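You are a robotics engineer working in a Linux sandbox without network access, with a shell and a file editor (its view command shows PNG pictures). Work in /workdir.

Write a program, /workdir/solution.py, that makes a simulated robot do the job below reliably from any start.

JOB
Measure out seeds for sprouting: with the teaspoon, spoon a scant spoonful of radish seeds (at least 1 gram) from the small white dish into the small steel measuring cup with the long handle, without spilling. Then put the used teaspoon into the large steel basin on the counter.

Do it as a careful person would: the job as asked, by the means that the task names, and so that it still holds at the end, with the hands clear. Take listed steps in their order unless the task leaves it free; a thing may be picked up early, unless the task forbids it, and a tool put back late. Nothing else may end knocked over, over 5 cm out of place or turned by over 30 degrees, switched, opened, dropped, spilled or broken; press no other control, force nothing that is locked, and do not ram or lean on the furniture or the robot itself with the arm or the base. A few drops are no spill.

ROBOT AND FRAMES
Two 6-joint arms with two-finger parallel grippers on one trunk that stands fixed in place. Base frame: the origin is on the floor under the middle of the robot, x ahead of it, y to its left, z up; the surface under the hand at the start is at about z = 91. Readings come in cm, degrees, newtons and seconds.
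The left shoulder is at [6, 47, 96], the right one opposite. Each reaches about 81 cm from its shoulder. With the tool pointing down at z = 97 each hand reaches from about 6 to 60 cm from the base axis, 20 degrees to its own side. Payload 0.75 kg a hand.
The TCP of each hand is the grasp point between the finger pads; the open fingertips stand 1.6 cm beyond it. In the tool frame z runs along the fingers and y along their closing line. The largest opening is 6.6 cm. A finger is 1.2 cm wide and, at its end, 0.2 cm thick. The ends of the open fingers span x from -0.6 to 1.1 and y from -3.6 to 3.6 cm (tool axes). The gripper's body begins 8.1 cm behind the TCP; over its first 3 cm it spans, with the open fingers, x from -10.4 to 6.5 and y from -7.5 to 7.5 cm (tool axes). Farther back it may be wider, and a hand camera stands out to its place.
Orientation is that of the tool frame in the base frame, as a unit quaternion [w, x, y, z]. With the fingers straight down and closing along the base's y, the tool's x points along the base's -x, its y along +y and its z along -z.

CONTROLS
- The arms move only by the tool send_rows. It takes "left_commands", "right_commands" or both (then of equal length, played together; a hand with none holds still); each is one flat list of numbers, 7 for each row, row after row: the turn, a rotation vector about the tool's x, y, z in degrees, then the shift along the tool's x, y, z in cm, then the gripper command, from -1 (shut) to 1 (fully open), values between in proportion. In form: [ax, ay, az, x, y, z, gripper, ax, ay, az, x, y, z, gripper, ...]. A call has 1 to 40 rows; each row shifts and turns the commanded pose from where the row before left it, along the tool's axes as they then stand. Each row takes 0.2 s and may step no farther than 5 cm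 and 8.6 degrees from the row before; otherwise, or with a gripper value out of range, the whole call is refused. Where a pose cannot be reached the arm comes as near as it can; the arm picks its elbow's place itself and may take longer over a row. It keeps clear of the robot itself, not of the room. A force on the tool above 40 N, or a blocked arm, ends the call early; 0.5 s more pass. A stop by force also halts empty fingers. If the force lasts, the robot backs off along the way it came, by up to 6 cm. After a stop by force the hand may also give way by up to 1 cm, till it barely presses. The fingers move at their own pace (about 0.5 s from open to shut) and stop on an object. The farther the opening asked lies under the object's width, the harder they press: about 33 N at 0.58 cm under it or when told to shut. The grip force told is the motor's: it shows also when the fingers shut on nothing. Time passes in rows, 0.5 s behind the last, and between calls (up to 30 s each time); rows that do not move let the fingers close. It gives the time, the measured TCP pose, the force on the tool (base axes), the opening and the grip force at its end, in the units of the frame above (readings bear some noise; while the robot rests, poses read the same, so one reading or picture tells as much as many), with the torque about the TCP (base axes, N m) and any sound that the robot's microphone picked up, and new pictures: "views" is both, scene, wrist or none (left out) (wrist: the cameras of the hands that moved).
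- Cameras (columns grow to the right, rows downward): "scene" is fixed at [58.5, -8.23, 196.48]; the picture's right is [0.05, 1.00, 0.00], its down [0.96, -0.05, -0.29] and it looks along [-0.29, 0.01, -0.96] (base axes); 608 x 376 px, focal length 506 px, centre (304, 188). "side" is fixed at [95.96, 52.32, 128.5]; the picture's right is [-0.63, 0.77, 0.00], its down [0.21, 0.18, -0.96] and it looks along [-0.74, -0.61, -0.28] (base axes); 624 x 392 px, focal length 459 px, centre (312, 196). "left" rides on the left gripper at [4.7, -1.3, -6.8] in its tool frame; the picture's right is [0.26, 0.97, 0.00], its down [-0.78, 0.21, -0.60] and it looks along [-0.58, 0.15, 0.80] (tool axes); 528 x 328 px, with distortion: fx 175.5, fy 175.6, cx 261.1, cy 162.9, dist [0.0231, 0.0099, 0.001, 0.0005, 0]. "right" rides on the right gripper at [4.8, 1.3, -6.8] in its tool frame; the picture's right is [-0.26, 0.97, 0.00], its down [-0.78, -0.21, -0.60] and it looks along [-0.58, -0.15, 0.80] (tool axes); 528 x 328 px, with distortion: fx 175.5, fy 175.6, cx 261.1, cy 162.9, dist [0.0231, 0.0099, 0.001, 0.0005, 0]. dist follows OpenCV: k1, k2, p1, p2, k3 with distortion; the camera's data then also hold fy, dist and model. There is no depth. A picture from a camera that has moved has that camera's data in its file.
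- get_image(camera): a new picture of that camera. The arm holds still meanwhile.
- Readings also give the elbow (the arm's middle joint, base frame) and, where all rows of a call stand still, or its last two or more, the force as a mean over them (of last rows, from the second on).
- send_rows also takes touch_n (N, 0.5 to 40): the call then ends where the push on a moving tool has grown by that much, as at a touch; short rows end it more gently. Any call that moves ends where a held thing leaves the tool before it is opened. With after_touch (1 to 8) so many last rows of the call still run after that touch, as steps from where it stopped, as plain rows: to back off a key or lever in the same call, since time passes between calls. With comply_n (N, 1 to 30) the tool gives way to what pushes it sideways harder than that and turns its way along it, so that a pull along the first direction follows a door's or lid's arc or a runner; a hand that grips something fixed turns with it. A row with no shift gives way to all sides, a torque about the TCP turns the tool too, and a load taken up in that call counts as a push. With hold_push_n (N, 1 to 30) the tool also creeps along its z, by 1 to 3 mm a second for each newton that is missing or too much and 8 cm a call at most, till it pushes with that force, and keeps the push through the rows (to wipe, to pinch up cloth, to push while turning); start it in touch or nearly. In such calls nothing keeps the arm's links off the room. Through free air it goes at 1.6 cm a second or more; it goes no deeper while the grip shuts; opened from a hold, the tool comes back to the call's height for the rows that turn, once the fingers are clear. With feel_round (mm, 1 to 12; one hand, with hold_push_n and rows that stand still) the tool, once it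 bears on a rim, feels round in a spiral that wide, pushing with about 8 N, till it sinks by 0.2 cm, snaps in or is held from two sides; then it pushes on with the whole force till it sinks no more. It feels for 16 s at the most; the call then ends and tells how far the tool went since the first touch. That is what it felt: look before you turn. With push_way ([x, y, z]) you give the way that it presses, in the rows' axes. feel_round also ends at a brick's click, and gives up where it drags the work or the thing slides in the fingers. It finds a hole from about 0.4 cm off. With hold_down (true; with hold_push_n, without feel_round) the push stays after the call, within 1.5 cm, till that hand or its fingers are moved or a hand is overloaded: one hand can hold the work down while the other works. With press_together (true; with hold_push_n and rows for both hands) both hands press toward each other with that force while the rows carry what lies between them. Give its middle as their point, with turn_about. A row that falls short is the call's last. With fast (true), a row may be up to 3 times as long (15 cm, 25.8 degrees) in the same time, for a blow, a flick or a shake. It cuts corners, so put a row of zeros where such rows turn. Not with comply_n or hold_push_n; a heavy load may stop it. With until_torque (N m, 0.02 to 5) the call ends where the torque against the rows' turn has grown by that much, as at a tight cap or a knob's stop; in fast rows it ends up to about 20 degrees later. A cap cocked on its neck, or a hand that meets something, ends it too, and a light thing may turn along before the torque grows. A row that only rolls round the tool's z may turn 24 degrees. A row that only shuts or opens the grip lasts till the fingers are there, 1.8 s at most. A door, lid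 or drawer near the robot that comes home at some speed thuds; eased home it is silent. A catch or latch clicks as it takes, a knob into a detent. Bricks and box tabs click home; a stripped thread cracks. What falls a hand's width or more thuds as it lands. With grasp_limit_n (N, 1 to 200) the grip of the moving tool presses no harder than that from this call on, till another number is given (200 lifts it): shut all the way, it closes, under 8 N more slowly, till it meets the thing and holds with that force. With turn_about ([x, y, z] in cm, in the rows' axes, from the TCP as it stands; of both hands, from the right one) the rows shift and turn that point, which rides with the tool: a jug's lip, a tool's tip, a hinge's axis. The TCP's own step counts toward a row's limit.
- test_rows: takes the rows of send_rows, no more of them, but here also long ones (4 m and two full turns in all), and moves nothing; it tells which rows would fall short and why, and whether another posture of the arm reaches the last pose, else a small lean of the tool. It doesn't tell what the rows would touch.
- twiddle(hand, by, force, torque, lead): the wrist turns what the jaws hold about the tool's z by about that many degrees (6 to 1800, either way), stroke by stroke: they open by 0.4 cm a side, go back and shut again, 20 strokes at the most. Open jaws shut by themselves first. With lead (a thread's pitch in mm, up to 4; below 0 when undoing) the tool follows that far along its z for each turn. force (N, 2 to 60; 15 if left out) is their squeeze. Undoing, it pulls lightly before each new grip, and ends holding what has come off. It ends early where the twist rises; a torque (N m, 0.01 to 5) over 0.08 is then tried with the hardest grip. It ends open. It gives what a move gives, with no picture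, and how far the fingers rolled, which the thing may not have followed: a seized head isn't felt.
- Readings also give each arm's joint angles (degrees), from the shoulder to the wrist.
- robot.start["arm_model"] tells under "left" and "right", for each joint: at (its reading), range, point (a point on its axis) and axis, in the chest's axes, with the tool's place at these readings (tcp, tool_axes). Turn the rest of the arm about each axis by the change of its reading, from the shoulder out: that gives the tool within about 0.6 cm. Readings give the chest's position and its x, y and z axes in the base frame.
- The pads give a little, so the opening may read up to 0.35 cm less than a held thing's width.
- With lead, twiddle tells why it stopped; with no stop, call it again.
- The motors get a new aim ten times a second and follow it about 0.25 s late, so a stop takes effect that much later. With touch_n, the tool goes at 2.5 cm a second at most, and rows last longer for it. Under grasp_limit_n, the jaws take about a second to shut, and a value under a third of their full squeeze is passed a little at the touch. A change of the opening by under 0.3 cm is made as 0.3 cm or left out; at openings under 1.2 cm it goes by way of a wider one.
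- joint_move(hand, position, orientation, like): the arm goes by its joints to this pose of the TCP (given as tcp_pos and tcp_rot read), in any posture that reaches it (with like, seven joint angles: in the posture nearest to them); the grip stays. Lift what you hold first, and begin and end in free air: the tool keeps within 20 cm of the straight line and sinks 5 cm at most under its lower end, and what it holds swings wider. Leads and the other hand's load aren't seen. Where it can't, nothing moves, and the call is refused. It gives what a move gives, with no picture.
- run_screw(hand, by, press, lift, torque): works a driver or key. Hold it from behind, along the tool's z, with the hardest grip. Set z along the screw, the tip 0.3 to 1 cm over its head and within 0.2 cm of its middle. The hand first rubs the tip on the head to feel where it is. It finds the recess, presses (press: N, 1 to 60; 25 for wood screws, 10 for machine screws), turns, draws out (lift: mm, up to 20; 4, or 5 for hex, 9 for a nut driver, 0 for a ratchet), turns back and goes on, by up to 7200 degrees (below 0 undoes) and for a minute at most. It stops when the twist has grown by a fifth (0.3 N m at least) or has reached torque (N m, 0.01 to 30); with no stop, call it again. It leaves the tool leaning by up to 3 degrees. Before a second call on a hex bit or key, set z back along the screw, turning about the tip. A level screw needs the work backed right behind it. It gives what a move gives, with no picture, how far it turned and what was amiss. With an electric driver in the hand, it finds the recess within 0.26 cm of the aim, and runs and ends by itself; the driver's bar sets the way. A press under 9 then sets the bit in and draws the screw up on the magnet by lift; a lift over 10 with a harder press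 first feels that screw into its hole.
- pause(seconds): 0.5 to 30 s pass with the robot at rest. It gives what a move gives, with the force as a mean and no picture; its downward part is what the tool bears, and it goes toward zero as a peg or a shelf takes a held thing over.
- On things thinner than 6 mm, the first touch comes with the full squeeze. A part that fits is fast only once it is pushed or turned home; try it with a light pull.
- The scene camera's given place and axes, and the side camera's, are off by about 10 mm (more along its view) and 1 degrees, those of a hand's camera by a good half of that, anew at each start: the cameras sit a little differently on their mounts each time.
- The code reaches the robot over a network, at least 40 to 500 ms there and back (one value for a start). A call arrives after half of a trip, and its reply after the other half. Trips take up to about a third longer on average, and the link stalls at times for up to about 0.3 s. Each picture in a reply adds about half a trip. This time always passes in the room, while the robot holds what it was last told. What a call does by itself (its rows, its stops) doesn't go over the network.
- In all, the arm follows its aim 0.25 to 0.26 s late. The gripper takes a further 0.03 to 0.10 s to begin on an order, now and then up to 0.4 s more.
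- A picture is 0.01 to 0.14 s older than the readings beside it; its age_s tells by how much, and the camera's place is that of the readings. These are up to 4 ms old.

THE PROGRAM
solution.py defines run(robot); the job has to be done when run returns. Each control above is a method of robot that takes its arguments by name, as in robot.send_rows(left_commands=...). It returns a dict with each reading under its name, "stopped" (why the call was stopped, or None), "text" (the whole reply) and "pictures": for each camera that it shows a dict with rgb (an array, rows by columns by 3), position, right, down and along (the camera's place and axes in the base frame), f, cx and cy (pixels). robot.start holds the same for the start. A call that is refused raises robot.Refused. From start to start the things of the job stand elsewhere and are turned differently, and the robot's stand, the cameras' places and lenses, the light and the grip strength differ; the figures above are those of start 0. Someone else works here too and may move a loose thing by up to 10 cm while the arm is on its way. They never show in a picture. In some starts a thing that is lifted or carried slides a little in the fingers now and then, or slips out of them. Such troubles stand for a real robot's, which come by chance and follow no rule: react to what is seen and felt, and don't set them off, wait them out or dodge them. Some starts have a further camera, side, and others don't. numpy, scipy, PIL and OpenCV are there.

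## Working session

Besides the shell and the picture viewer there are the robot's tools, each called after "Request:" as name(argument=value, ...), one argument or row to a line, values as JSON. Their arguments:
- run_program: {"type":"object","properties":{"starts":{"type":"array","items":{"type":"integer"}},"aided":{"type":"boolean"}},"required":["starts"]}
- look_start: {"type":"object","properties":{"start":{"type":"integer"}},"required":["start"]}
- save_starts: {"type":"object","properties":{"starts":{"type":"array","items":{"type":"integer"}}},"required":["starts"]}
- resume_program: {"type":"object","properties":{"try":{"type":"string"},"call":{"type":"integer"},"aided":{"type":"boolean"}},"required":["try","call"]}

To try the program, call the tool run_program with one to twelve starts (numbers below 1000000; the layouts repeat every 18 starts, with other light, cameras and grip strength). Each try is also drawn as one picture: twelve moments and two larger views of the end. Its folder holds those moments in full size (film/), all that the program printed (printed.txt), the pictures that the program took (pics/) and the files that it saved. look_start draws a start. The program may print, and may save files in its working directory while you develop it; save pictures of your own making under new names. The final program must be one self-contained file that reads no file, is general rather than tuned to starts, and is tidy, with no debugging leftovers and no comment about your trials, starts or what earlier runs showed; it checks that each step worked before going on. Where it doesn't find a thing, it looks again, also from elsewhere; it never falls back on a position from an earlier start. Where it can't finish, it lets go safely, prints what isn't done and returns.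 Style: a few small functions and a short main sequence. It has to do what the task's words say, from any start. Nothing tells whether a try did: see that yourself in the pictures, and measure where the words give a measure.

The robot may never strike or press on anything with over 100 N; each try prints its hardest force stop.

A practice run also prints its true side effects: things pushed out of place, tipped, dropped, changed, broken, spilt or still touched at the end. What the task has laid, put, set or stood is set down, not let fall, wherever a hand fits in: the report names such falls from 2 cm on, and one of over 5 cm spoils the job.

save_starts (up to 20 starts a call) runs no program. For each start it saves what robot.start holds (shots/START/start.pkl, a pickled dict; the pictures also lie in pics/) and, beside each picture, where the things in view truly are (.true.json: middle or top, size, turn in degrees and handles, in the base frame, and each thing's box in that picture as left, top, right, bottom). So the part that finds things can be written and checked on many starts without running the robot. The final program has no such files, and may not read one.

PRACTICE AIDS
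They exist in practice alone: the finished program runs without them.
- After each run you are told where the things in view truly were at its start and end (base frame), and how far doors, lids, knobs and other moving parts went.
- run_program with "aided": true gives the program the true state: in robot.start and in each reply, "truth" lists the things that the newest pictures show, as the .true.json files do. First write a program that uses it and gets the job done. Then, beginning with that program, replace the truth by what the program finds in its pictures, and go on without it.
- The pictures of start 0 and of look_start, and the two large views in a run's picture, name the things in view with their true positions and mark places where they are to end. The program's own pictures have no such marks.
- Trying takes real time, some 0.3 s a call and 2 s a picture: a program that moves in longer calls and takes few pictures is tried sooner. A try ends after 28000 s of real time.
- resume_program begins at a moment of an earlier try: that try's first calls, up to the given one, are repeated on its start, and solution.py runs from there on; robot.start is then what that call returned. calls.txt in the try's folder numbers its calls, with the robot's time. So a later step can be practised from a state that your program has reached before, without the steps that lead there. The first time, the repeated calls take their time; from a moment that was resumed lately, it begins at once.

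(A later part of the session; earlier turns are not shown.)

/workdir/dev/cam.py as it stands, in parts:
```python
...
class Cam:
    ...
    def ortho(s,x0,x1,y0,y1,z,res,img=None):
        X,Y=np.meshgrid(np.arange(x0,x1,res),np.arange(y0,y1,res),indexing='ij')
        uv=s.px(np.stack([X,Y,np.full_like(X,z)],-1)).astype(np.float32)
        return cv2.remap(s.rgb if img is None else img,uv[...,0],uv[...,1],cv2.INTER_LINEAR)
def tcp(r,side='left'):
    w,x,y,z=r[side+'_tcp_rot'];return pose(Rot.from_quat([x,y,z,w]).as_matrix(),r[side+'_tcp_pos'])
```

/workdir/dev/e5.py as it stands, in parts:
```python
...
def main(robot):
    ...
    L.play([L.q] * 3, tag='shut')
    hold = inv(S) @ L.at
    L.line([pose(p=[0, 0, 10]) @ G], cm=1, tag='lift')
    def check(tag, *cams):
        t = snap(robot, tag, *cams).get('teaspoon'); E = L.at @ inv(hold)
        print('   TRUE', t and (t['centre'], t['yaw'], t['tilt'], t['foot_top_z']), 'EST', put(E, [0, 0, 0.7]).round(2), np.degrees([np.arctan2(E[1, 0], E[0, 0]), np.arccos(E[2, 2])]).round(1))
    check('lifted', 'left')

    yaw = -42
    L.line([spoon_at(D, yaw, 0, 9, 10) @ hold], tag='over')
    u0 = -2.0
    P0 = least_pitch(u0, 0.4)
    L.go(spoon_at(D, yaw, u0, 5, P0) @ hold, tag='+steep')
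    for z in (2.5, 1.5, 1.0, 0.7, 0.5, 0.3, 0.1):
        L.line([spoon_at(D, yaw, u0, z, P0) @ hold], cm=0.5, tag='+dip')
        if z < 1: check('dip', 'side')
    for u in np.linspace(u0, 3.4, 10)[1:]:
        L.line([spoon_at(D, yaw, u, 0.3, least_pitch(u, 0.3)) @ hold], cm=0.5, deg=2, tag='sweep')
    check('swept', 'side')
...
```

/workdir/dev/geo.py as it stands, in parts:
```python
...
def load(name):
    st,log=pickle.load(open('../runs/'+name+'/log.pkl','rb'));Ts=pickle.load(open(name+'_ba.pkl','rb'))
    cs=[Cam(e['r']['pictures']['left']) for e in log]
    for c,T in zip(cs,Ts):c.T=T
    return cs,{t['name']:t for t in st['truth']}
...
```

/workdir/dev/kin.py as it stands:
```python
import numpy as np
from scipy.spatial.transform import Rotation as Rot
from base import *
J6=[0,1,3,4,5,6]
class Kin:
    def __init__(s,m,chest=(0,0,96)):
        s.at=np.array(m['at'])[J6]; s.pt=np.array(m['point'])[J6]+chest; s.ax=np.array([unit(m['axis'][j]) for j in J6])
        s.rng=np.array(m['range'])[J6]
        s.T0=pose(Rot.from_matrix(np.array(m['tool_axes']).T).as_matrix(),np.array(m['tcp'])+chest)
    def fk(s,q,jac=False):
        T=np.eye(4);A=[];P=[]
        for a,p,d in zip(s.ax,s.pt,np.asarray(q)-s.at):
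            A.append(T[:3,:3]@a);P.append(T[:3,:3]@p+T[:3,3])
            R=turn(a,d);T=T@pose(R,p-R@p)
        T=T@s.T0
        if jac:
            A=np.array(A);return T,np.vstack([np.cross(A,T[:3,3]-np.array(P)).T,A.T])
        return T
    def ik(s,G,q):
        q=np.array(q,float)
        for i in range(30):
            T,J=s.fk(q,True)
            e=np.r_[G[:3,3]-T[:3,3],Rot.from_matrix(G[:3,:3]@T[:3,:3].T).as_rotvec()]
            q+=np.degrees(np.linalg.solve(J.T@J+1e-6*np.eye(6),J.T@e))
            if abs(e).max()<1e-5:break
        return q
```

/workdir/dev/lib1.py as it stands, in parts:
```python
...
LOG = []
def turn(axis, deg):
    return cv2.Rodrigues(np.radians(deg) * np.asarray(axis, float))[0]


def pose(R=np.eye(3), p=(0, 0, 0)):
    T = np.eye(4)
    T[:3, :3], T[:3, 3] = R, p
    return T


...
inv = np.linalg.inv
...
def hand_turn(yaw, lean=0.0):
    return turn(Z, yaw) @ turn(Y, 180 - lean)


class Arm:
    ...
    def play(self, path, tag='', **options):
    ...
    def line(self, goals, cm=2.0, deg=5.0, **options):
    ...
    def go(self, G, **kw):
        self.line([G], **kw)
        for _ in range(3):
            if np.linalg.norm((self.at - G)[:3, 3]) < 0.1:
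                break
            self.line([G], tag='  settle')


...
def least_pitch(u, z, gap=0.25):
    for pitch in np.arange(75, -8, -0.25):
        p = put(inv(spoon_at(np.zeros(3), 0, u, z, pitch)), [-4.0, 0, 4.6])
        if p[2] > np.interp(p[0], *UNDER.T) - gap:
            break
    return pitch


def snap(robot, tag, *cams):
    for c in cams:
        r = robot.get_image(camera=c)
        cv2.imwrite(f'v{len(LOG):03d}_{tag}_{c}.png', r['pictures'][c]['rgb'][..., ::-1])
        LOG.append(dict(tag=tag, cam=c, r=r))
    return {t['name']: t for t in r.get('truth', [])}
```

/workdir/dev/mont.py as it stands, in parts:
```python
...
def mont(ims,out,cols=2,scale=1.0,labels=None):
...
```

Request:
run_program(
  starts=[0],
  aided=true,
)

```text
start 0: the program crashed; ended at 21 s after 14 calls; force stops 0; side effects: teaspoon is still touched; picture: runs/006_start0/film.png
truly, at the start (base frame, cm): teaspoon middle [30.3, 8.4, 91.7], turned 60.0 degrees; radish seed dish middle [43.9, 13.3, 93.3], turned -117.0 degrees; measuring cup middle [52.2, 28.0, 93.6], turned 0.0 degrees; basin top [44.4, -14.9, 91.4], turned 1.0 degrees; kitchen scale tare button middle [56.8, -47.1, 92.9], slid to -0.0 (shut 0.0, open 0.2); steel basin middle [44.4, -14.9, 95.4], turned 1.0 degrees; kitchen scale middle [65.0, -41.0, 91.9], turned -86.0 degrees; seed cupboard drawer middle [47.8, -31.4, 78.0], slid to 0.0 (shut 0.0, open 47.5)
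truly, at the end (base frame, cm): teaspoon middle [38.2, 18.5, 101.4], turned -44.0 degrees; radish seed dish middle [43.9, 13.3, 93.3], turned -117.0 degrees; measuring cup middle [52.2, 28.0, 93.6], turned 0.0 degrees; basin top [44.4, -14.9, 91.4], turned 1.0 degrees; kitchen scale tare button middle [56.8, -47.1, 92.9], slid to -0.0 (shut 0.0, open 0.2); rag middle [66.8, 33.2, 91.5], its own corners [[52.5, 40.9, 91.1], [62.4, 19.5, 91.1], [77.5, 23.9, 92.4], [58.6, 38.1, 91.4]], 61% lying open; steel basin middle [44.4, -14.9, 95.4], turned 1.0 degrees; mesh lid middle [70.0, 0.0, 91.9], turned -90.0 degrees; radish seed pouch middle [77.0, 21.4, 97.3]; kitchen scale middle [65.0, -41.0, 91.9], turned -86.0 degrees; seed cupboard drawer middle [47.8, -31.4, 78.0], slid to 0.0 (shut 0.0, open 47.5)
truly, parts that move: kitchen scale tare button slides from 0 (shut) to 2 (open) mm: -0 at the start, -0 to -0 on the way, -0 at the end; seed cupboard drawer slides from 0 (shut) to 475 (open) mm: 0 at the start, 0 to 0 on the way, 0 at the end; right crockery cupboard door turns from 0 (shut) to 108 (open) degrees: 0 at the start, 0 to 0 on the way, 0 at the end
   TRUE ([30.1, 8.3, 100.6], 58.0, 1, [99.9, 101.4]) EST [ 30.29   8.27 100.63] [59.6  1.6]
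Traceback (most recent call last):
  File "solution.py", line 157, in run
    try: main(robot)
         ~~~~^^^^^^^
  File "solution.py", line 185, in main
    L.go(spoon_at(D, yaw, u0, 5, P0) @ hold, tag='+steep')
    ~~~~^^^^^^^^^^^^^^^^^^^^^^^^^^^^^^^^^^^^^^^^^^^^^^^^^^
  File "solution.py", line 124, in go
    self.line([G], **kw)
    ~~~~~~~~~^^^^^^^^^^^
  File "solution.py", line 118, in line
    q = self.ik(pose(T[:3, :3] @ turn(w, s), T[:3, 3] + d * s), q)
  File "solution.py", line 79, in ik
    q = self.invert(inv(small(self.errors[12:])) @ G, q + self.errors[:6])
                                                      ~~^~~~~~~~~~~~~~~~~
TypeError: unsupported operand type(s) for +: 'NoneType' and 'float'
```

```bash
cd /workdir; d=$(ls -d runs/*|tail -1); head -14 $d/printed.txt | cut -c1-175 | tr -s ' '; python3 -c "
import pickle,cv2,sys,glob;sys.path.insert(0,'dev');from mont import mont
g=lambda n:cv2.imread(glob.glob('$d/v*'+n+'*')[0])
mont([g('risen_scene')[180:320,340:480],g('risen_side')[190:330,260:400],g('carried_side')[230:370,340:480],g('carried_left')[80:220,180:320],g('cup_left')[0:140,190:330],g('dish_left')[0:140,190:330]],'pics/m.png',3,3)"
```

```text
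 TRUE ([30.1, 8.3, 100.6], 58.0, 1, [99.9, 101.4]) EST [ 30.29 8.27 100.63] [59.6 1.6]
Traceback (most recent call last):
 File "solution.py", line 157, in run
 try: main(robot)
 ~~~~^^^^^^^
 File "solution.py", line 185, in main
 L.go(spoon_at(D, yaw, u0, 5, P0) @ hold, tag='+steep')
 ~~~~^^^^^^^^^^^^^^^^^^^^^^^^^^^^^^^^^^^^^^^^^^^^^^^^^^
 File "solution.py", line 124, in go
 self.line([G], **kw)Traceback (most recent call last):
  File "<string>", line 4, in <module>
    mont([g('risen_scene')[180:320,340:480],g('risen_side')[190:330,260:400],g('carried_side')[230:370,340:480],g('carried_left')[80:220,180:320],g('cup_left')[0:140,190:330],g('dish_left')[0:140,190:330]],'pics/m.png',3,3)
          ~^^^^^^^^^^^^^^^
  File "<string>", line 3, in <lambda>
    g=lambda n:cv2.imread(glob.glob('runs/006_start0/v*'+n+'*')[0])
                          ~~~~~~~~~~~~~~~~~~~~~~~~~~~~~~~~~~~~~^^^
IndexError: list index out of range
```

View /workdir/pics/m.png

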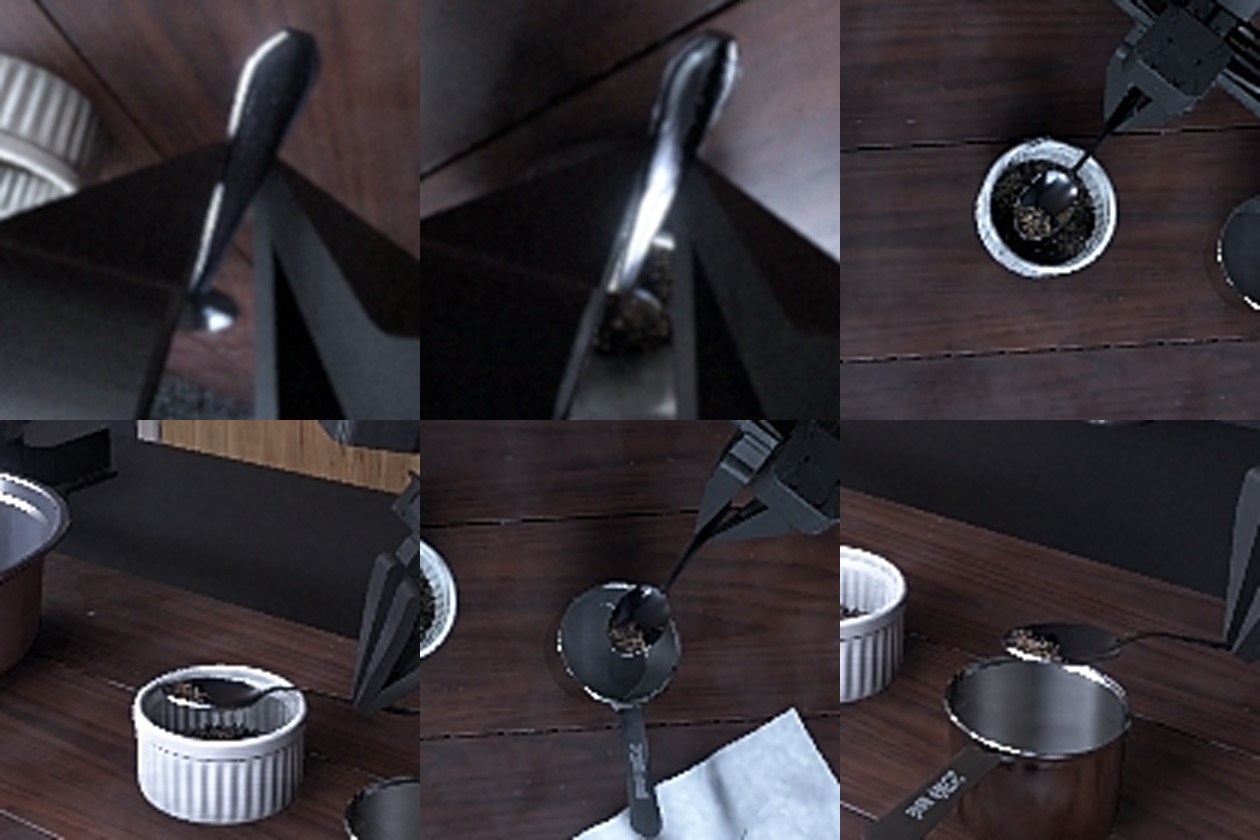

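```bash
cd /workdir/dev; sed -i 's/u0 = -2.0/u0 = -1.0/; s/yaw = -42/yaw = -70/' e5.py; cat lib1.py e5.py > ../solution.py; python3 -c "
from lib1 import *
print([(u,least_pitch(u,.4)) for u in (-2,-1,0,1,2,3,3.4)])"
```

```text
[(-2, np.float64(70.25)), (-1, np.float64(56.75)), (0, np.float64(46.0)), (1, np.float64(38.5)), (2, np.float64(33.75)), (3, np.float64(30.75)), (3.4, np.float64(29.75))]
```

Request:
run_program(
  starts=[0],
  aided=true,
)

```text
start 0: the program crashed; ended at 72 s after 56 calls; force stops 0; side effects: teaspoon is still touched; picture: runs/007_start0/film.png
truly, at the start (base frame, cm): teaspoon middle [30.3, 8.4, 91.7], turned 60.0 degrees; radish seed dish middle [43.9, 13.3, 93.3], turned -117.0 degrees; measuring cup middle [52.2, 28.0, 93.6], turned 0.0 degrees; basin top [44.4, -14.9, 91.4], turned 1.0 degrees; kitchen scale tare button middle [56.8, -47.1, 92.9], slid to -0.0 (shut 0.0, open 0.2); steel basin middle [44.4, -14.9, 95.4], turned 1.0 degrees; kitchen scale middle [65.0, -41.0, 91.9], turned -86.0 degrees; seed cupboard drawer middle [47.8, -31.4, 78.0], slid to 0.0 (shut 0.0, open 47.5)
truly, at the end (base frame, cm): teaspoon middle [54.2, 21.6, 102.1], turned -72.0 degrees; radish seed dish middle [43.9, 13.3, 93.3], turned -117.0 degrees; measuring cup middle [52.2, 28.0, 93.6], turned 0.0 degrees; basin top [44.4, -14.9, 91.4], turned 1.0 degrees; rag middle [66.8, 33.2, 91.5], its own corners [[52.5, 40.9, 91.1], [62.4, 19.5, 91.1], [77.5, 23.9, 92.4], [58.6, 38.1, 91.4]], 61% lying open; radish seed pouch middle [77.0, 21.4, 97.3]; mesh lid middle [70.0, 0.0, 91.9], turned -90.0 degrees; kitchen scale tare button middle [56.8, -47.1, 92.9], slid to -0.0 (shut 0.0, open 0.2); mason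 jar middle [90.0, 24.4, 99.6], turned -88.0 degrees; steel basin middle [44.4, -14.9, 95.4], turned 1.0 degrees; pea seed pouch middle [92.0, 11.6, 97.3]; kitchen scale middle [65.0, -41.0, 91.9], turned -86.0 degrees; seed cupboard drawer middle [47.8, -31.4, 78.0], slid to 0.0 (shut 0.0, open 47.5)
truly, parts that move: kitchen scale tare button slides from 0 (shut) to 2 (open) mm: -0 at the start, -0 to -0 on the way, -0 at the end; seed cupboard drawer slides from 0 (shut) to 475 (open) mm: 0 at the start, 0 to 0 on the way, 0 at the end; right crockery cupboard door turns from 0 (shut) to 108 (open) degrees: 0 at the start, 0 to 0 on the way, 0 at the end
.09 -0.07] dq [-0.1  0.1  0.1  0.1  0.1  0.3] lag [ 2.2 -1.   0.4] w 0.73 F [ 21. -20.   8.] 
+dip  32.5 at [ 41.64  19.26 102.83] e [0.02 0.05 0.03] dq [-0.1 -0.1  0.   0.2 -0.   0.1] lag [ 2.1 -0.9  0.4] w 0.73 F [ 21. -18.   6.] 
+dip  33.6 at [ 41.56  19.13 102.25] e [-0.05 -0.07 -0.05] dq [ 0.1  0.1 -0.1  0.1  0.2 -0.1] lag [ 2.3 -1.1  0.5] w 0.73 F [ 19. -18.   7.] 
+dip  34.5 at [ 41.53  19.13 102.1 ] e [-0.09 -0.07  0.1 ] dq [ 0.2 -0.1 -0.1 -0.1  0.1 -0.1] lag [ 2.2 -1.1  0.7] w 0.73 F [ 17. -15.   3.] 
   TRUE ([42.0, 17.8, 97.9], -74.0, 58, [91.6, 104.3]) EST [42.17 17.73 97.68] [-70.1  56.8]
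+dip  35.5 at [ 41.63  19.23 101.8 ] e [0.02 0.02 0.  ] dq [-0.  -0.   0.1 -0.1 -0.1 -0. ] lag [ 2.  -1.1  0.6] w 0.73 F [ 16. -15.   5.] 
   TRUE ([42.1, 17.9, 97.7], -74.0, 58, [91.3, 104.0]) EST [42.28 17.83 97.38] [-69.9  56.8]
+dip  36.6 at [ 41.6   19.27 101.58] e [-0.01  0.06 -0.02] dq [ 0.  -0.1  0.2 -0.2 -0.  -0. ] lag [ 1.9 -0.9  0.6] w 0.73 F [ 19. -18.   7.] 
   TRUE ([42.1, 17.8, 97.5], -74.0, 56, [91.2, 103.7]) EST [42.25 17.88 97.16] [-69.9  56.9]
+dip  37.7 at [ 41.71  19.23 101.33] e [ 0.09  0.03 -0.06] dq [-0.  -0.1  0.2 -0.2 -0.4  0.2] lag [ 1.6 -0.7  0.2] w 0.73 F [ 17. -15.   7.] 
   TRUE ([42.3, 17.7, 97.3], -73.0, 54, [91.2, 103.4]) EST [42.38 17.83 96.92] [-69.4  56.6]
   TRUE ([42.8, 15.7, 95.4], -73.0, 27, [91.5, 99.2]) EST [42.93 15.68 94.89] [-70.2  30.5]
   TRUE ([42.4, 16.9, 96.0], -73.0, 9, [94.2, 97.8]) EST [42.57 16.69 95.69] [-70.2   5.8]
   TRUE ([46.4, 33.1, 98.4], -73.0, 8, [96.7, 100.0]) EST [46.19 33.02 97.87] [-70.    4.4]
   TRUE ([54.2, 21.6, 102.0], -72.0, 28, [98.2, 105.9]) EST [ 54.25  21.94 101.52] [-69.1  30.9]
Traceback (most recent call last):
  File "solution.py", line 157, in run
    try: main(robot)
         ~~~~^^^^^^^
  File "solution.py", line 200, in main
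    L.line([pose(hand_turn(yaw, 10), D + [5, -3, 14])], tag='out')
    ~~~~~~^^^^^^^^^^^^^^^^^^^^^^^^^^^^^^^^^^^^^^^^^^^^^^^^^^^^^^^^
  File "solution.py", line 121, in line
    self.play(path, **options)
    ~~~~~~~~~^^^^^^^^^^^^^^^^^
  File "solution.py", line 96, in play
    slack = np.clip(self.slack + (q - last) * 8, -1, 1)
                                  ~~^~~~~~
TypeError: unsupported operand type(s) for -: 'NoneType' and 'float'
```

```bash
cd /workdir; d=$(ls -d runs/*|tail -1); python3 -c "
import pickle,cv2,sys,glob;sys.path.insert(0,'dev');from mont import mont
g=lambda n:cv2.imread(glob.glob('$d/v*'+n+'*')[0])
mont([g('risen_scene')[180:320,340:480],g('risen_side')[190:330,260:400],g('carried_side')[230:370,340:480],g('carried_left')[80:220,180:320],g('cup_left')[0:140,220:360],g('carried_scene')[190:330,420:560]],'pics/m.png',3,3)"
```

```text
(no output)
```

View /workdir/pics/m.png

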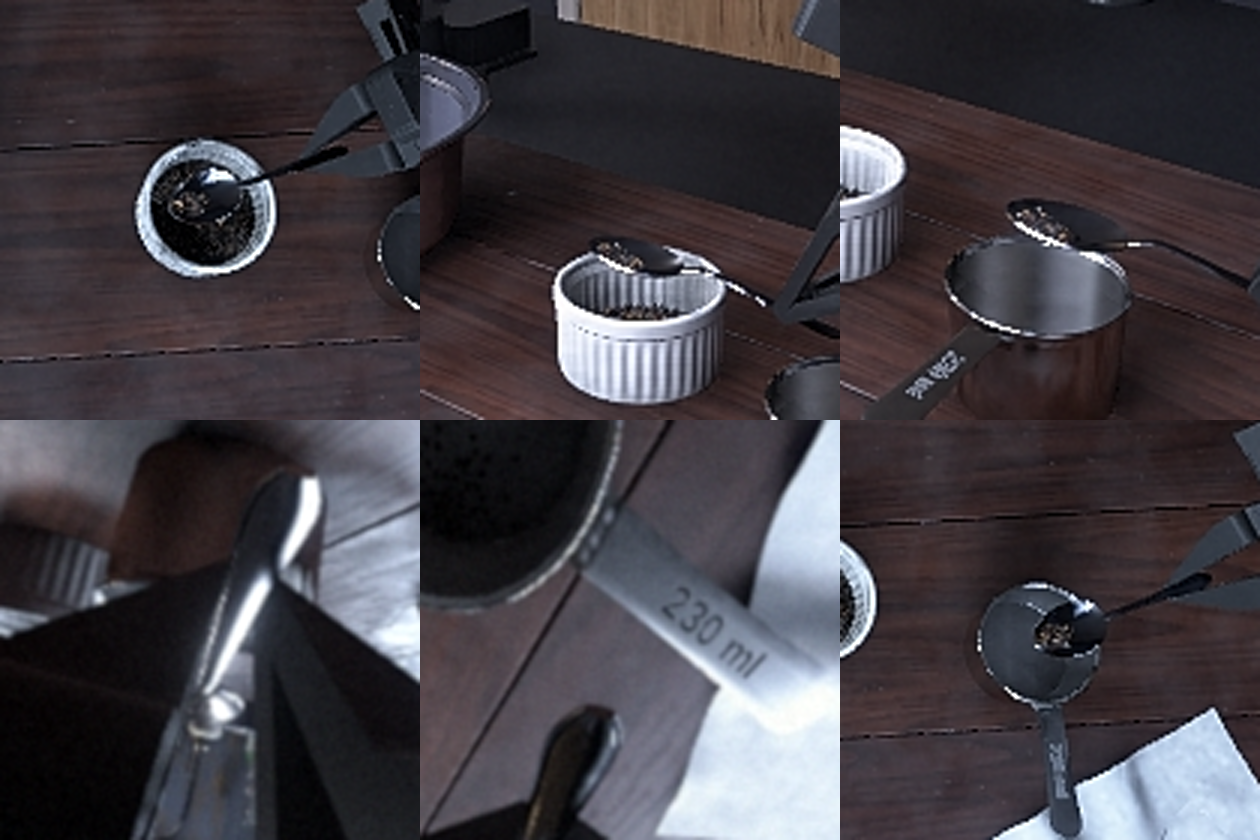

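```bash
cd /workdir/dev; cat > e6.py <<'E'

def run(robot):
    np.set_printoptions(suppress=True, linewidth=200)
    print(list(robot.start))
    L = Arm(robot, 'left')
    L.errors = np.array([-1.819, 0.342, 0.056, 2.079, 1.001, -1.857, -0.292, -0.285, -0.085, 0.288, 0.082, -0.555, -0.519, -0.366, 0.252, 0.328, -1.677, 0.101])
    D = np.array([43.9, 13.3, 91]); C = np.array([47.85, 28, 91]); L.grip = -1
    H = pose(hand_turn(0, 36), [-3.5, 0, 0.3]) @ pose(p=[0, 0, -1.6])
    L.line([pose(turn(Z, -70), [35, 15, 103]) @ H, pose(turn(Z, -70), [33, 15, 91.8]) @ H], tag='+')
    L.grip = 1; L.play([L.q] * 3)
    L.line([pose(turn(Z, -70), [33, 15, 101]) @ H])
    for n, P in (('cup', C), ('dish', D)):
        for yaw, lean, h in ((-30, 0, 14.5), (20, -15, 16)):
            L.line([pose(hand_turn(yaw, lean), P + [0, 0, h + 2]) @ pose(p=[-4.7, 1.3, 6.8])])
            L.go(pose(hand_turn(yaw, lean), P + [0, 0, h]) @ pose(p=[-4.7, 1.3, 6.8]), tag='+')
            snap(robot, n, 'left')
E
cat lib1.py e6.py > ../solution.py; tail -3 ../runs/007_start0/calls.txt
```

```text
54 69.1 s send_rows
55 71.5 s send_rows
56 71.7 s get_image
```

Request:
resume_program(
  try="007_start0",
  call=56,
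  aided=true,
)

```text
start 0: the program ran to its end; ended at 103 s after 22 calls; force stops 0; side effects: none; picture: runs/008_start0/film.png
truly, at the start (base frame, cm): teaspoon middle [30.3, 8.4, 91.7], turned 60.0 degrees; radish seed dish middle [43.9, 13.3, 93.3], turned -117.0 degrees; measuring cup middle [52.2, 28.0, 93.6], turned 0.0 degrees; basin top [44.4, -14.9, 91.4], turned 1.0 degrees; kitchen scale tare button middle [56.8, -47.1, 92.9], slid to -0.0 (shut 0.0, open 0.2); steel basin middle [44.4, -14.9, 95.4], turned 1.0 degrees; kitchen scale middle [65.0, -41.0, 91.9], turned -86.0 degrees; seed cupboard drawer middle [47.8, -31.4, 78.0], slid to 0.0 (shut 0.0, open 47.5)
truly, at the end (base frame, cm): teaspoon middle [33.0, 15.3, 91.7], turned -72.0 degrees; radish seed dish middle [43.9, 13.3, 93.3], turned -117.0 degrees; measuring cup middle [52.2, 28.0, 93.6], turned 0.0 degrees; basin top [44.4, -14.9, 91.4], turned 1.0 degrees; rag middle [66.8, 33.2, 91.5], its own corners [[52.5, 40.9, 91.1], [62.4, 19.5, 91.1], [77.5, 23.9, 92.4], [58.6, 38.1, 91.4]], 61% lying open; mesh lid middle [70.0, 0.0, 91.9], turned -90.0 degrees; steel basin middle [44.4, -14.9, 95.4], turned 1.0 degrees; radish seed pouch middle [77.0, 21.4, 97.3]; kitchen scale tare button middle [56.8, -47.1, 92.9], slid to -0.0 (shut 0.0, open 0.2); kitchen scale middle [65.0, -41.0, 91.9], turned -86.0 degrees; seed cupboard drawer middle [47.8, -31.4, 78.0], slid to 0.0 (shut 0.0, open 47.5)
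truly, parts that move: kitchen scale tare button slides from 0 (shut) to 2 (open) mm: -0 at the start, -0 to -0 on the way, -0 at the end; seed cupboard drawer slides from 0 (shut) to 475 (open) mm: 0 at the start, 0 to 0 on the way, 0 at the end; right crockery cupboard door turns from 0 (shut) to 108 (open) degrees: 0 at the start, 0 to 0 on the way, 0 at the end
['stopped', 'text', 'time', 'left_tcp_pos', 'left_tcp_rot', 'left_contact_force', 'left_ft_torque', 'left_grip_width', 'left_gripper_force', 'left_joint angles', 'left_elbow', 'right_tcp_pos', 'right_tcp_rot', 'right_contact_force', 'right_ft_torque', 'right_grip_width', 'right_gripper_force', 'right_joint angles', 'right_elbow', 'chest position', 'chest axes', 'taken', 'truth', 'pictures', 'arm_model']
+  75.8 at [31.54 19.02 92.95] e [ 0.06 -0.15 -0.45] dq [ 0.4  0.8 -0.1 -0.4 -0.7  0.2] lag [-0.2 -0.6 -0.5] w 0.73 F [1. 1. 7.] 
+  84.3 at [52.72 26.89 98.14] e [ 0.15  0.11 -0.56] dq [-0.   1.1 -0.9 -0.4  0.7  0.4] lag [ 2.4 -0.9  0.2] w 6.56 F [ 26. -11.   4.] 
+  89.3 at [49.85 30.2  98.9 ] e [-0.16  0.03 -0.32] dq [-0.1 -0.1  0.9  0.2 -0.4  0.1] lag [ 2.2 -0.6 -0.2] w 6.56 F [24. -9.  5.] 
+  96.1 at [48.56 12.06 98.04] e [-0.06 -0.02 -0.66] dq [ 0.2  0.5  0.3 -0.5 -0.  -0.1] lag [ 3.1 -2.   0.7] w 6.56 F [ 26. -22.   5.] 
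+  102.6 at [46.08 15.54 99.19] e [ 0.02  0.07 -0.02] dq [-0.1  0.2 -0.2  0.2  0.3  0.3] lag [ 2.7 -1.2  0.3] w 6.56 F [ 28. -18.   6.]
```

```bash
cd /workdir; d=$(ls -d runs/*|tail -1); python3 -c "
import pickle,cv2,sys,glob,numpy as np;sys.path.insert(0,'dev');from mont import mont
f=sorted(glob.glob('$d/v*'))
gam=lambda i:(255*(i/255.)**.55).astype(np.uint8)
mont([gam(cv2.imread(n)[0:170,170:370]) for n in f],'pics/m.png',2,3)"
```

```text
(no output)
```

View /workdir/pics/m.png

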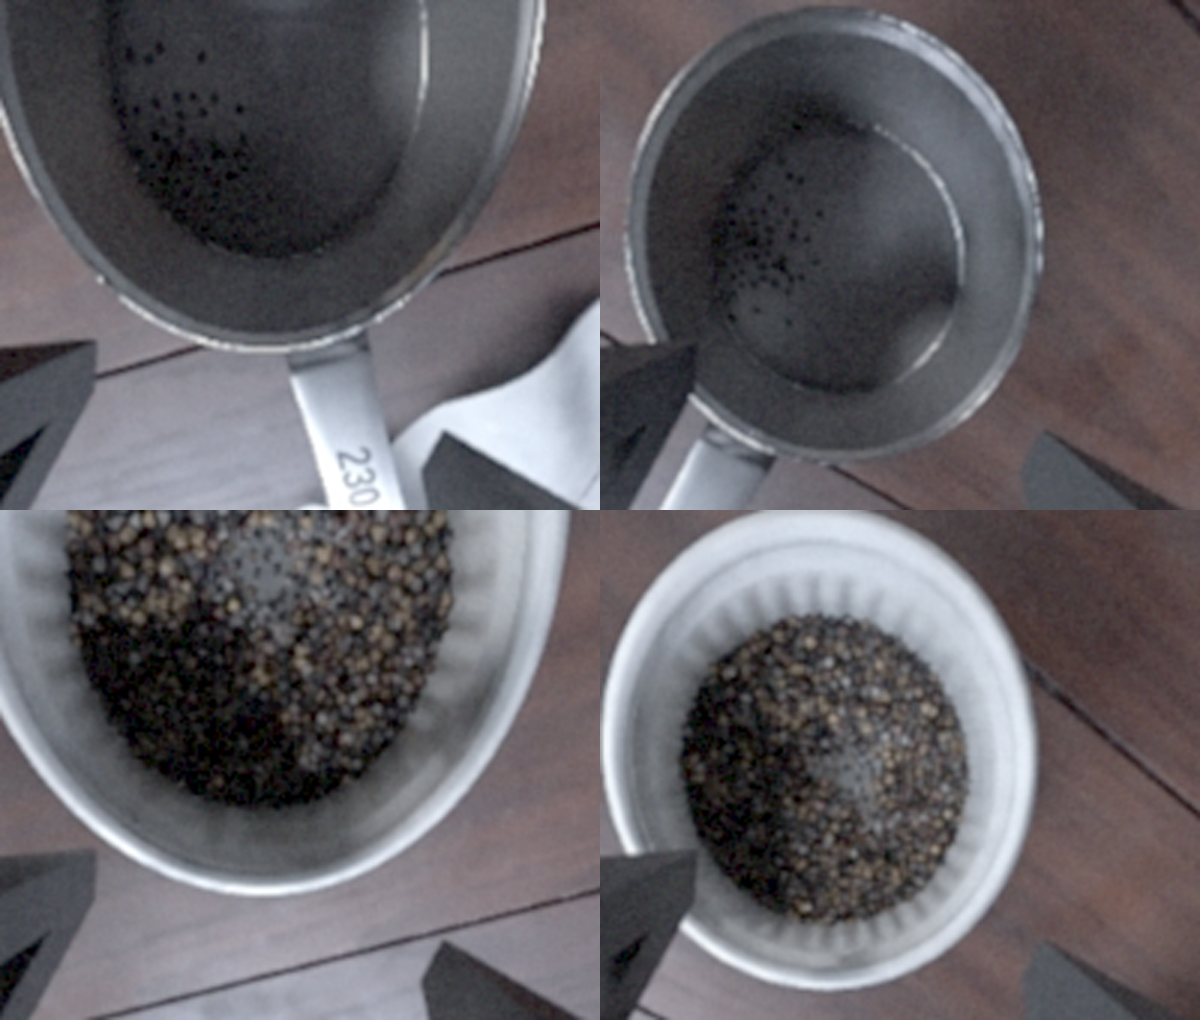

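```bash
cd /workdir/dev; cat > e7.py <<'E'

def run(robot):
    np.set_printoptions(suppress=True, linewidth=200)
    L, R = Arm(robot, 'left'), Arm(robot, 'right')
    c = np.array(robot.start['pictures']['side']['position'])
    p = np.array([42, 40, 116.]); yaw = np.degrees(np.arctan2(*(c - p)[[1, 0]]))
    L.go(pose(hand_turn(yaw - 90, 0), p), tag='+'); snap(robot, 'a', 'side')
    L.go(pose(hand_turn(yaw - 180, 0), p), tag='+'); snap(robot, 'b', 'side')
    L.grip = -0.75; L.play([L.q] * 3); snap(robot, 'c', 'side')
    for p, yaw, lean in (([40, -20, 112], 30, -10), ([42, -25, 108], 90, 0), ([35, -12, 108], -30, 10), ([44, -18, 101], 30, 0)):
        R.go(pose(hand_turn(yaw, lean), p), tag='+'); snap(robot, 'r', 'right')
    pickle.dump((robot.start, LOG), open('log.pkl', 'wb'))
E
cat lib1.py e7.py > ../solution.py
cat > g7.py <<'E'
from cam import *;from mont import mont;import glob
st,log=pickle.load(open(sorted(glob.glob('../runs/*'))[-1]+'/log.pkl','rb'));ims=[]
for e in log:
    if e.get('cam')=='side':
        c=Cam(e['r']['pictures']['side']);M=np.array([[0,1,0],[0,0,1],[1,0,0]]) if e['tag']=='a' else np.array([[0,0,-1],[0,1,0],[1,0,0]])
        c.T=np.linalg.inv(tcp(e['r'])@pose(M,[0,0,0]))@c.T;r=.05
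        o=np.ascontiguousarray((255*(c.ortho(-24,3,-13,11,0,r)/255)**.5).astype(np.uint8)[...,::-1])
        for u in range(-12,11,2):
            for v in range(-24,3,2):cv2.circle(o,(int((u+13)/r),int((v+24)/r)),2 if u==0 or v%10==0 else 1,(0,255,0),-1)
        ims.append(o)
c=Cam(st['pictures']['side']);c.T=np.linalg.inv(pose(np.array([[0,1,0],[0,0,-1],[-1,0,0]]),[44,-18,91]))@c.T;r=.0625
o=np.ascontiguousarray((255*(c.ortho(-16,8,-15,15,0,r)/255)**.6).astype(np.uint8)[...,::-1])
for u in range(-14,15,2):
    for v in range(-10,1,2):cv2.circle(o,(int((u+15)/r),int((v+16)/r)),1,(0,255,0),-1)
ims.append(o)
ims+=[e['r']['pictures']['right']['rgb'][:,20:500,::-1] for e in log if e.get('cam')=='right'][::3]
mont(ims,'../pics/m.png',3)
E
```

```text
(no output)
```

Request:
run_program(
  starts=[6],
  aided=true,
)

```text
start 6: the program ran to its end; ended at 39 s after 23 calls; force stops 0; side effects: none; picture: runs/009_start6/film.png
truly, at the start (base frame, cm): teaspoon middle [31.6, 5.5, 91.7], turned -96.0 degrees; radish seed dish middle [46.9, 7.0, 93.3], turned 105.0 degrees; measuring cup middle [52.2, 28.0, 93.6], turned 0.0 degrees; basin top [44.0, -18.0, 91.4], turned -90.0 degrees; kitchen scale tare button middle [56.8, -47.1, 92.9], slid to -0.0 (shut 0.0, open 0.2); steel basin middle [44.0, -18.0, 95.4], turned -90.0 degrees; kitchen scale middle [65.0, -41.0, 91.9], turned -86.0 degrees; seed cupboard drawer middle [47.8, -31.4, 78.0], slid to 0.0 (shut 0.0, open 47.5)
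truly, at the end (base frame, cm): teaspoon middle [31.6, 5.5, 91.7], turned -96.0 degrees; radish seed dish middle [46.9, 7.0, 93.3], turned 105.0 degrees; measuring cup middle [52.2, 28.0, 93.6], turned 0.0 degrees; basin top [44.0, -18.0, 91.4], turned -90.0 degrees; steel basin middle [44.0, -18.0, 95.4], turned -90.0 degrees; kitchen scale middle [65.0, -41.0, 91.9], turned -86.0 degrees; mesh lid middle [70.0, 0.0, 91.9], turned -90.0 degrees; rag middle [66.8, 33.2, 91.5], its own corners [[52.5, 40.9, 91.1], [62.4, 19.5, 91.1], [77.5, 23.9, 92.4], [58.6, 38.1, 91.4]], 61% lying open; lentil dish middle [83.0, -32.0, 93.3], turned -90.0 degrees; radish seed pouch middle [77.0, 21.4, 97.3]
truly, parts that move: kitchen scale tare button slides from 0 (shut) to 2 (open) mm: -0 at the start, -0 to -0 on the way, -0 at the end; seed cupboard drawer slides from 0 (shut) to 475 (open) mm: 0 at the start, 0 to 0 on the way, 0 at the end
+  3.4 at [ 42.15  40.07 115.73] e [ 0.15  0.07 -0.27] dq [-0.4  0.3  0.2  0.5 -0.2 -0.3] lag [-0.7  0.7  0. ] w 6.6 F [-12.   1.  -9.] 
+  9.6 at [ 41.95  40.06 116.28] e [-0.05  0.06  0.28] dq [-0.   0.1 -0.6 -0.1  0.5 -0.1] lag [-0.2  0.2  0. ] w 6.6 F [-11.   2.  -9.] 
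+  18.2 at [ 40.37 -19.87 111.15] e [ 0.37  0.13 -0.85] dq [ 0.   1.4 -0.5 -0.5  0.3 -0. ] lag [ 0.4 -0.   0. ] w 6.6 F [-20. -16. -16.] 
+  23.1 at [ 41.75 -25.07 108.2 ] e [-0.25 -0.07  0.2 ] dq [ 0.1 -0.7  0.5  0.1 -0.1  0.4] lag [ 1.9 -0.6  0.5] w 6.6 F [17. 11.  8.] 
+  31.6 at [ 34.9 -12.1 107.8] e [-0.1 -0.1 -0.2] dq [-0.  -0.   0.4  0.1  0.1 -0.1] lag [ 0.   0.5 -0.1] w 6.6 F [-11. -16. -11.] 
+  36.5 at [ 44.06 -17.97 101.19] e [0.06 0.03 0.19] dq [-0.  -0.3  0.   0.  -0.3  0.4] lag [-0.1  0.5 -0.1] w 6.6 F [-15. -11.  -6.]
```

```bash
cd /workdir/dev; python3 g7.py
```

```text
Traceback (most recent call last):
  File "/workdir/dev/g7.py", line 6, in <module>
    c.T=np.linalg.inv(tcp(e['r'])@pose(M,[0,0,0]))@c.T;r=.05
                      ~~~^^^^^^^^
  File "/workdir/dev/cam.py", line 29, in tcp
    w,x,y,z=r[side+'_tcp_rot'];return pose(Rot.from_quat([x,y,z,w]).as_matrix(),r[side+'_tcp_pos'])
            ~^^^^^^^^^^^^^^^^^
KeyError: 'left_tcp_rot'
```

View /workdir/pics/m.png

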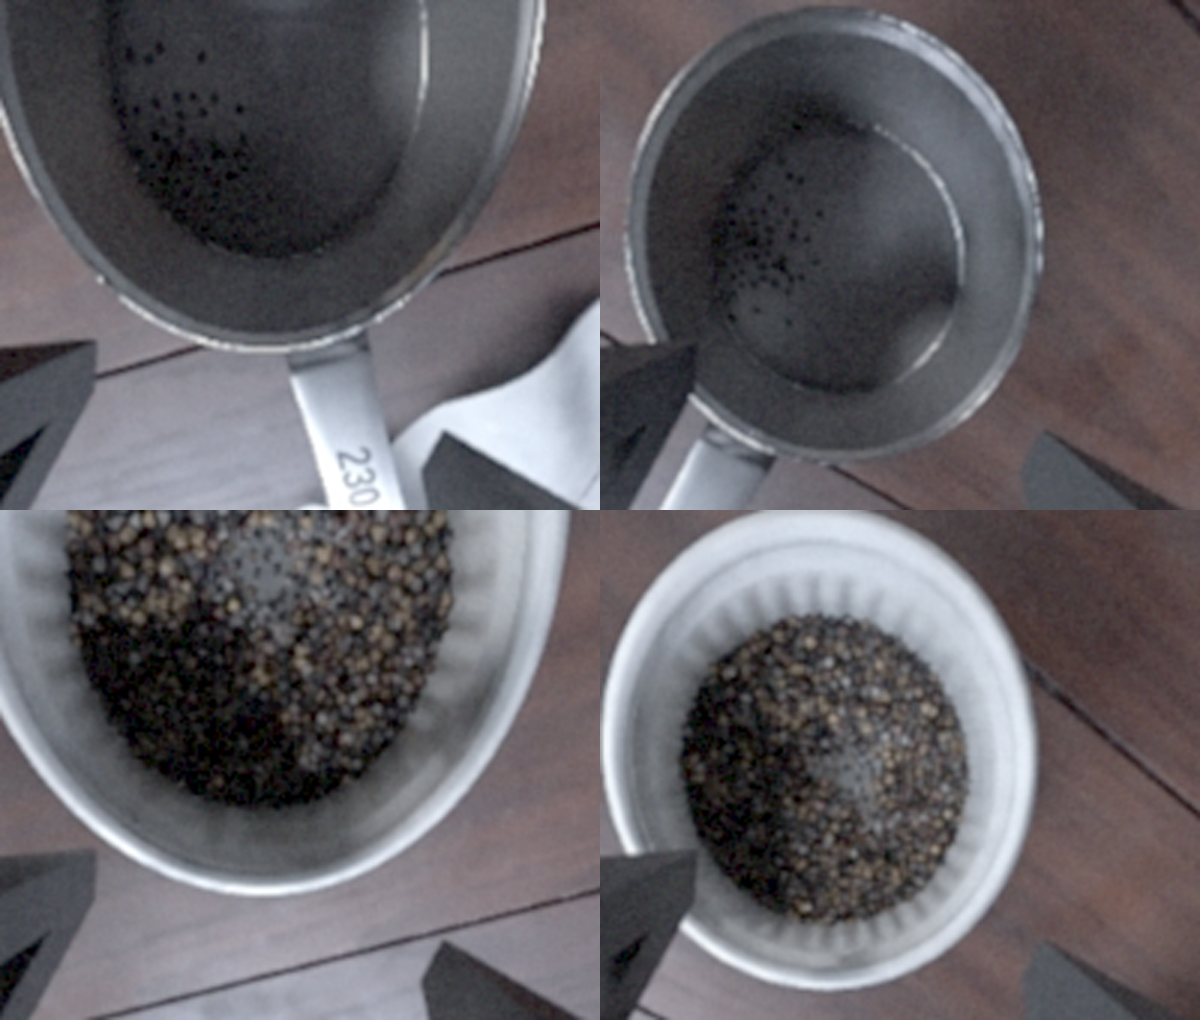

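```bash
cd /workdir/dev; rm ../pics/m.png; sed -i "s/^for e in log:/for e in log:\n    if 'at' in e: A=e['at']/; s/tcp(e\['r'\])@pose/A@pose/" g7.py; python3 g7.py
```

```text
(no output)
```

View /workdir/pics/m.png

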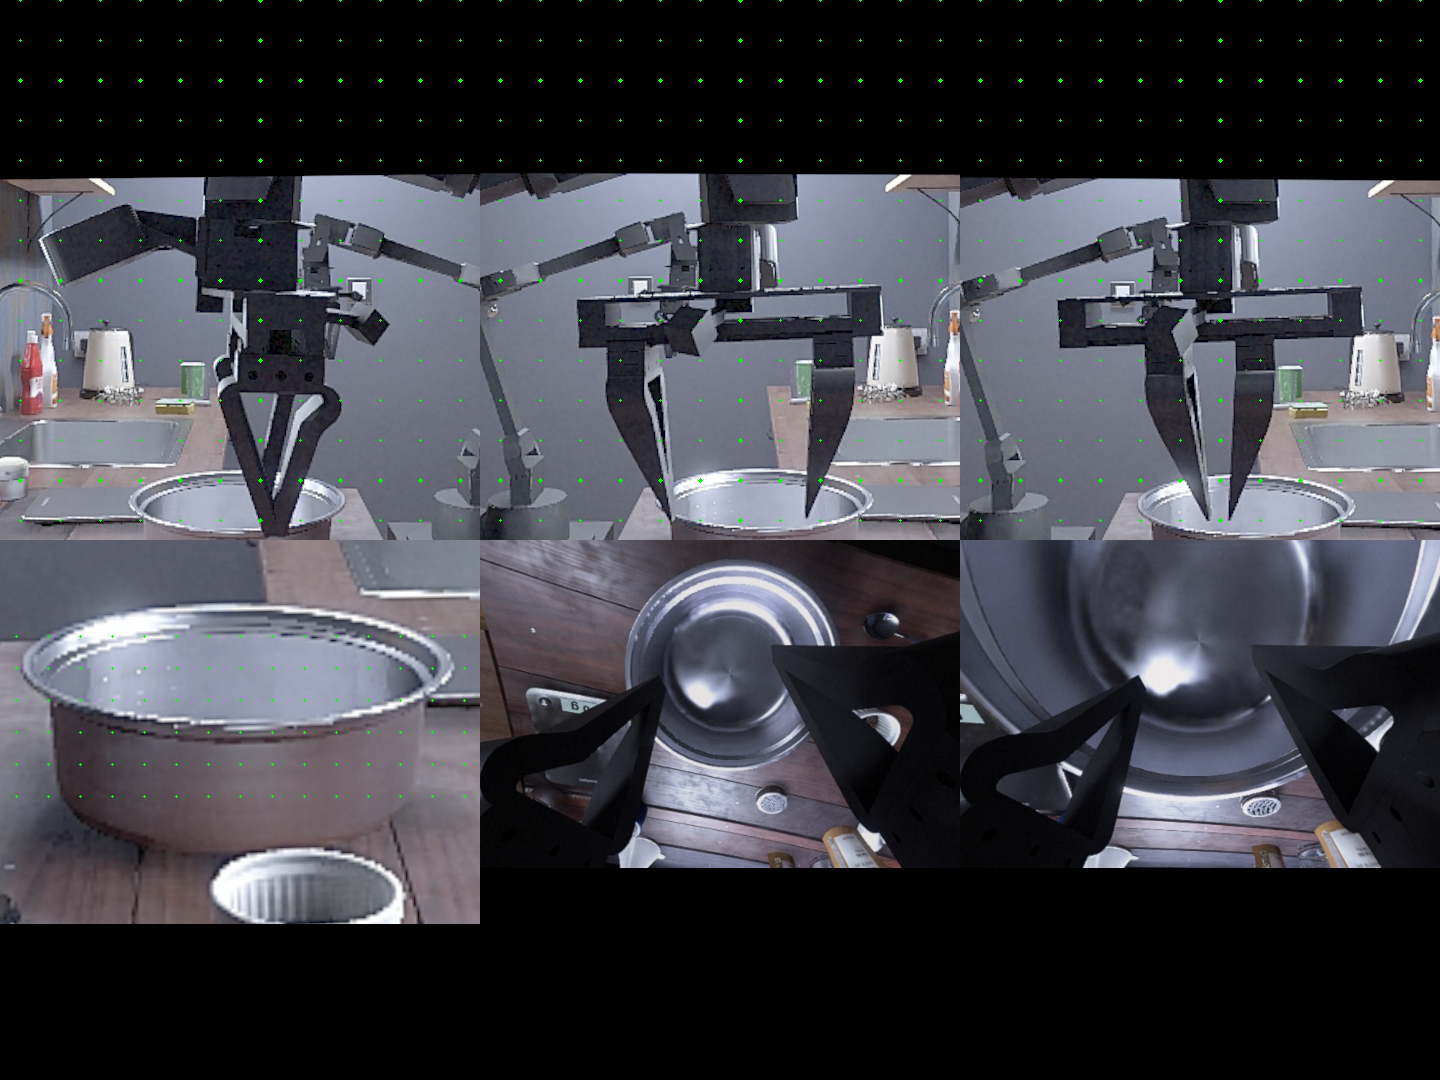

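Request:
save_starts(
  starts=[18,19,20,21,22,23,24,25,26,27,28,29,30,31,32,33,34,35],
)

```text
shots/18: start.pkl, pics/000_scene.true.json, pics/000_right.true.json, pics/000_left.true.json, pics/000_side.true.json
shots/19: start.pkl, pics/000_scene.true.json, pics/000_right.true.json, pics/000_left.true.json, pics/000_side.true.json
shots/20: start.pkl, pics/000_scene.true.json, pics/000_right.true.json, pics/000_left.true.json, pics/000_side.true.json
shots/21: start.pkl, pics/000_scene.true.json, pics/000_right.true.json, pics/000_left.true.json, pics/000_side.true.json
shots/22: start.pkl, pics/000_scene.true.json, pics/000_right.true.json, pics/000_left.true.json, pics/000_side.true.json
shots/23: start.pkl, pics/000_scene.true.json, pics/000_right.true.json, pics/000_left.true.json, pics/000_side.true.json
shots/24: start.pkl, pics/000_scene.true.json, pics/000_right.true.json, pics/000_left.true.json, pics/000_side.true.json
shots/25: start.pkl, pics/000_scene.true.json, pics/000_right.true.json, pics/000_left.true.json, pics/000_side.true.json
shots/26: start.pkl, pics/000_scene.true.json, pics/000_right.true.json, pics/000_left.true.json, pics/000_side.true.json
shots/27: start.pkl, pics/000_scene.true.json, pics/000_right.true.json, pics/000_left.true.json, pics/000_side.true.json
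shots/28: start.pkl, pics/000_scene.true.json, pics/000_right.true.json, pics/000_left.true.json, pics/000_side.true.json
shots/29: start.pkl, pics/000_scene.true.json, pics/000_right.true.json, pics/000_left.true.json, pics/000_side.true.json
shots/30: start.pkl, pics/000_scene.true.json, pics/000_right.true.json, pics/000_left.true.json, pics/000_side.true.json
shots/31: start.pkl, pics/000_scene.true.json, pics/000_right.true.json, pics/000_left.true.json, pics/000_side.true.json
shots/32: start.pkl, pics/000_scene.true.json, pics/000_right.true.json, pics/000_left.true.json, pics/000_side.true.json
shots/33: start.pkl, pics/000_scene.true.json, pics/000_right.true.json, pics/000_left.true.json, pics/000_side.true.json
shots/34: start.pkl, pics/000_scene.true.json, pics/000_right.true.json, pics/000_left.true.json, pics/000_side.true.json
shots/35: start.pkl, pics/000_scene.true.json, pics/000_right.true.json, pics/000_left.true.json, pics/000_side.true.json
```

Request:
save_starts(
  starts=[36,37,38,39,40,41,42,43,44,45,46,47,48,49,50,51,52,53],
)

```text
shots/36: start.pkl, pics/000_scene.true.json, pics/000_right.true.json, pics/000_left.true.json, pics/000_side.true.json
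shots/37: start.pkl, pics/000_scene.true.json, pics/000_right.true.json, pics/000_left.true.json, pics/000_side.true.json
shots/38: start.pkl, pics/000_scene.true.json, pics/000_right.true.json, pics/000_left.true.json, pics/000_side.true.json
shots/39: start.pkl, pics/000_scene.true.json, pics/000_right.true.json, pics/000_left.true.json, pics/000_side.true.json
shots/40: start.pkl, pics/000_scene.true.json, pics/000_right.true.json, pics/000_left.true.json, pics/000_side.true.json
shots/41: start.pkl, pics/000_scene.true.json, pics/000_right.true.json, pics/000_left.true.json, pics/000_side.true.json
shots/42: start.pkl, pics/000_scene.true.json, pics/000_right.true.json, pics/000_left.true.json, pics/000_side.true.json
shots/43: start.pkl, pics/000_scene.true.json, pics/000_right.true.json, pics/000_left.true.json, pics/000_side.true.json
shots/44: start.pkl, pics/000_scene.true.json, pics/000_right.true.json, pics/000_left.true.json, pics/000_side.true.json
shots/45: start.pkl, pics/000_scene.true.json, pics/000_right.true.json, pics/000_left.true.json, pics/000_side.true.json
shots/46: start.pkl, pics/000_scene.true.json, pics/000_right.true.json, pics/000_left.true.json, pics/000_side.true.json
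shots/47: start.pkl, pics/000_scene.true.json, pics/000_right.true.json, pics/000_left.true.json, pics/000_side.true.json
shots/48: start.pkl, pics/000_scene.true.json, pics/000_right.true.json, pics/000_left.true.json, pics/000_side.true.json
shots/49: start.pkl, pics/000_scene.true.json, pics/000_right.true.json, pics/000_left.true.json, pics/000_side.true.json
shots/50: start.pkl, pics/000_scene.true.json, pics/000_right.true.json, pics/000_left.true.json, pics/000_side.true.json
shots/51: start.pkl, pics/000_scene.true.json, pics/000_right.true.json, pics/000_left.true.json, pics/000_side.true.json
shots/52: start.pkl, pics/000_scene.true.json, pics/000_right.true.json, pics/000_left.true.json, pics/000_side.true.json
shots/53: start.pkl, pics/000_scene.true.json, pics/000_right.true.json, pics/000_left.true.json, pics/000_side.true.json
```

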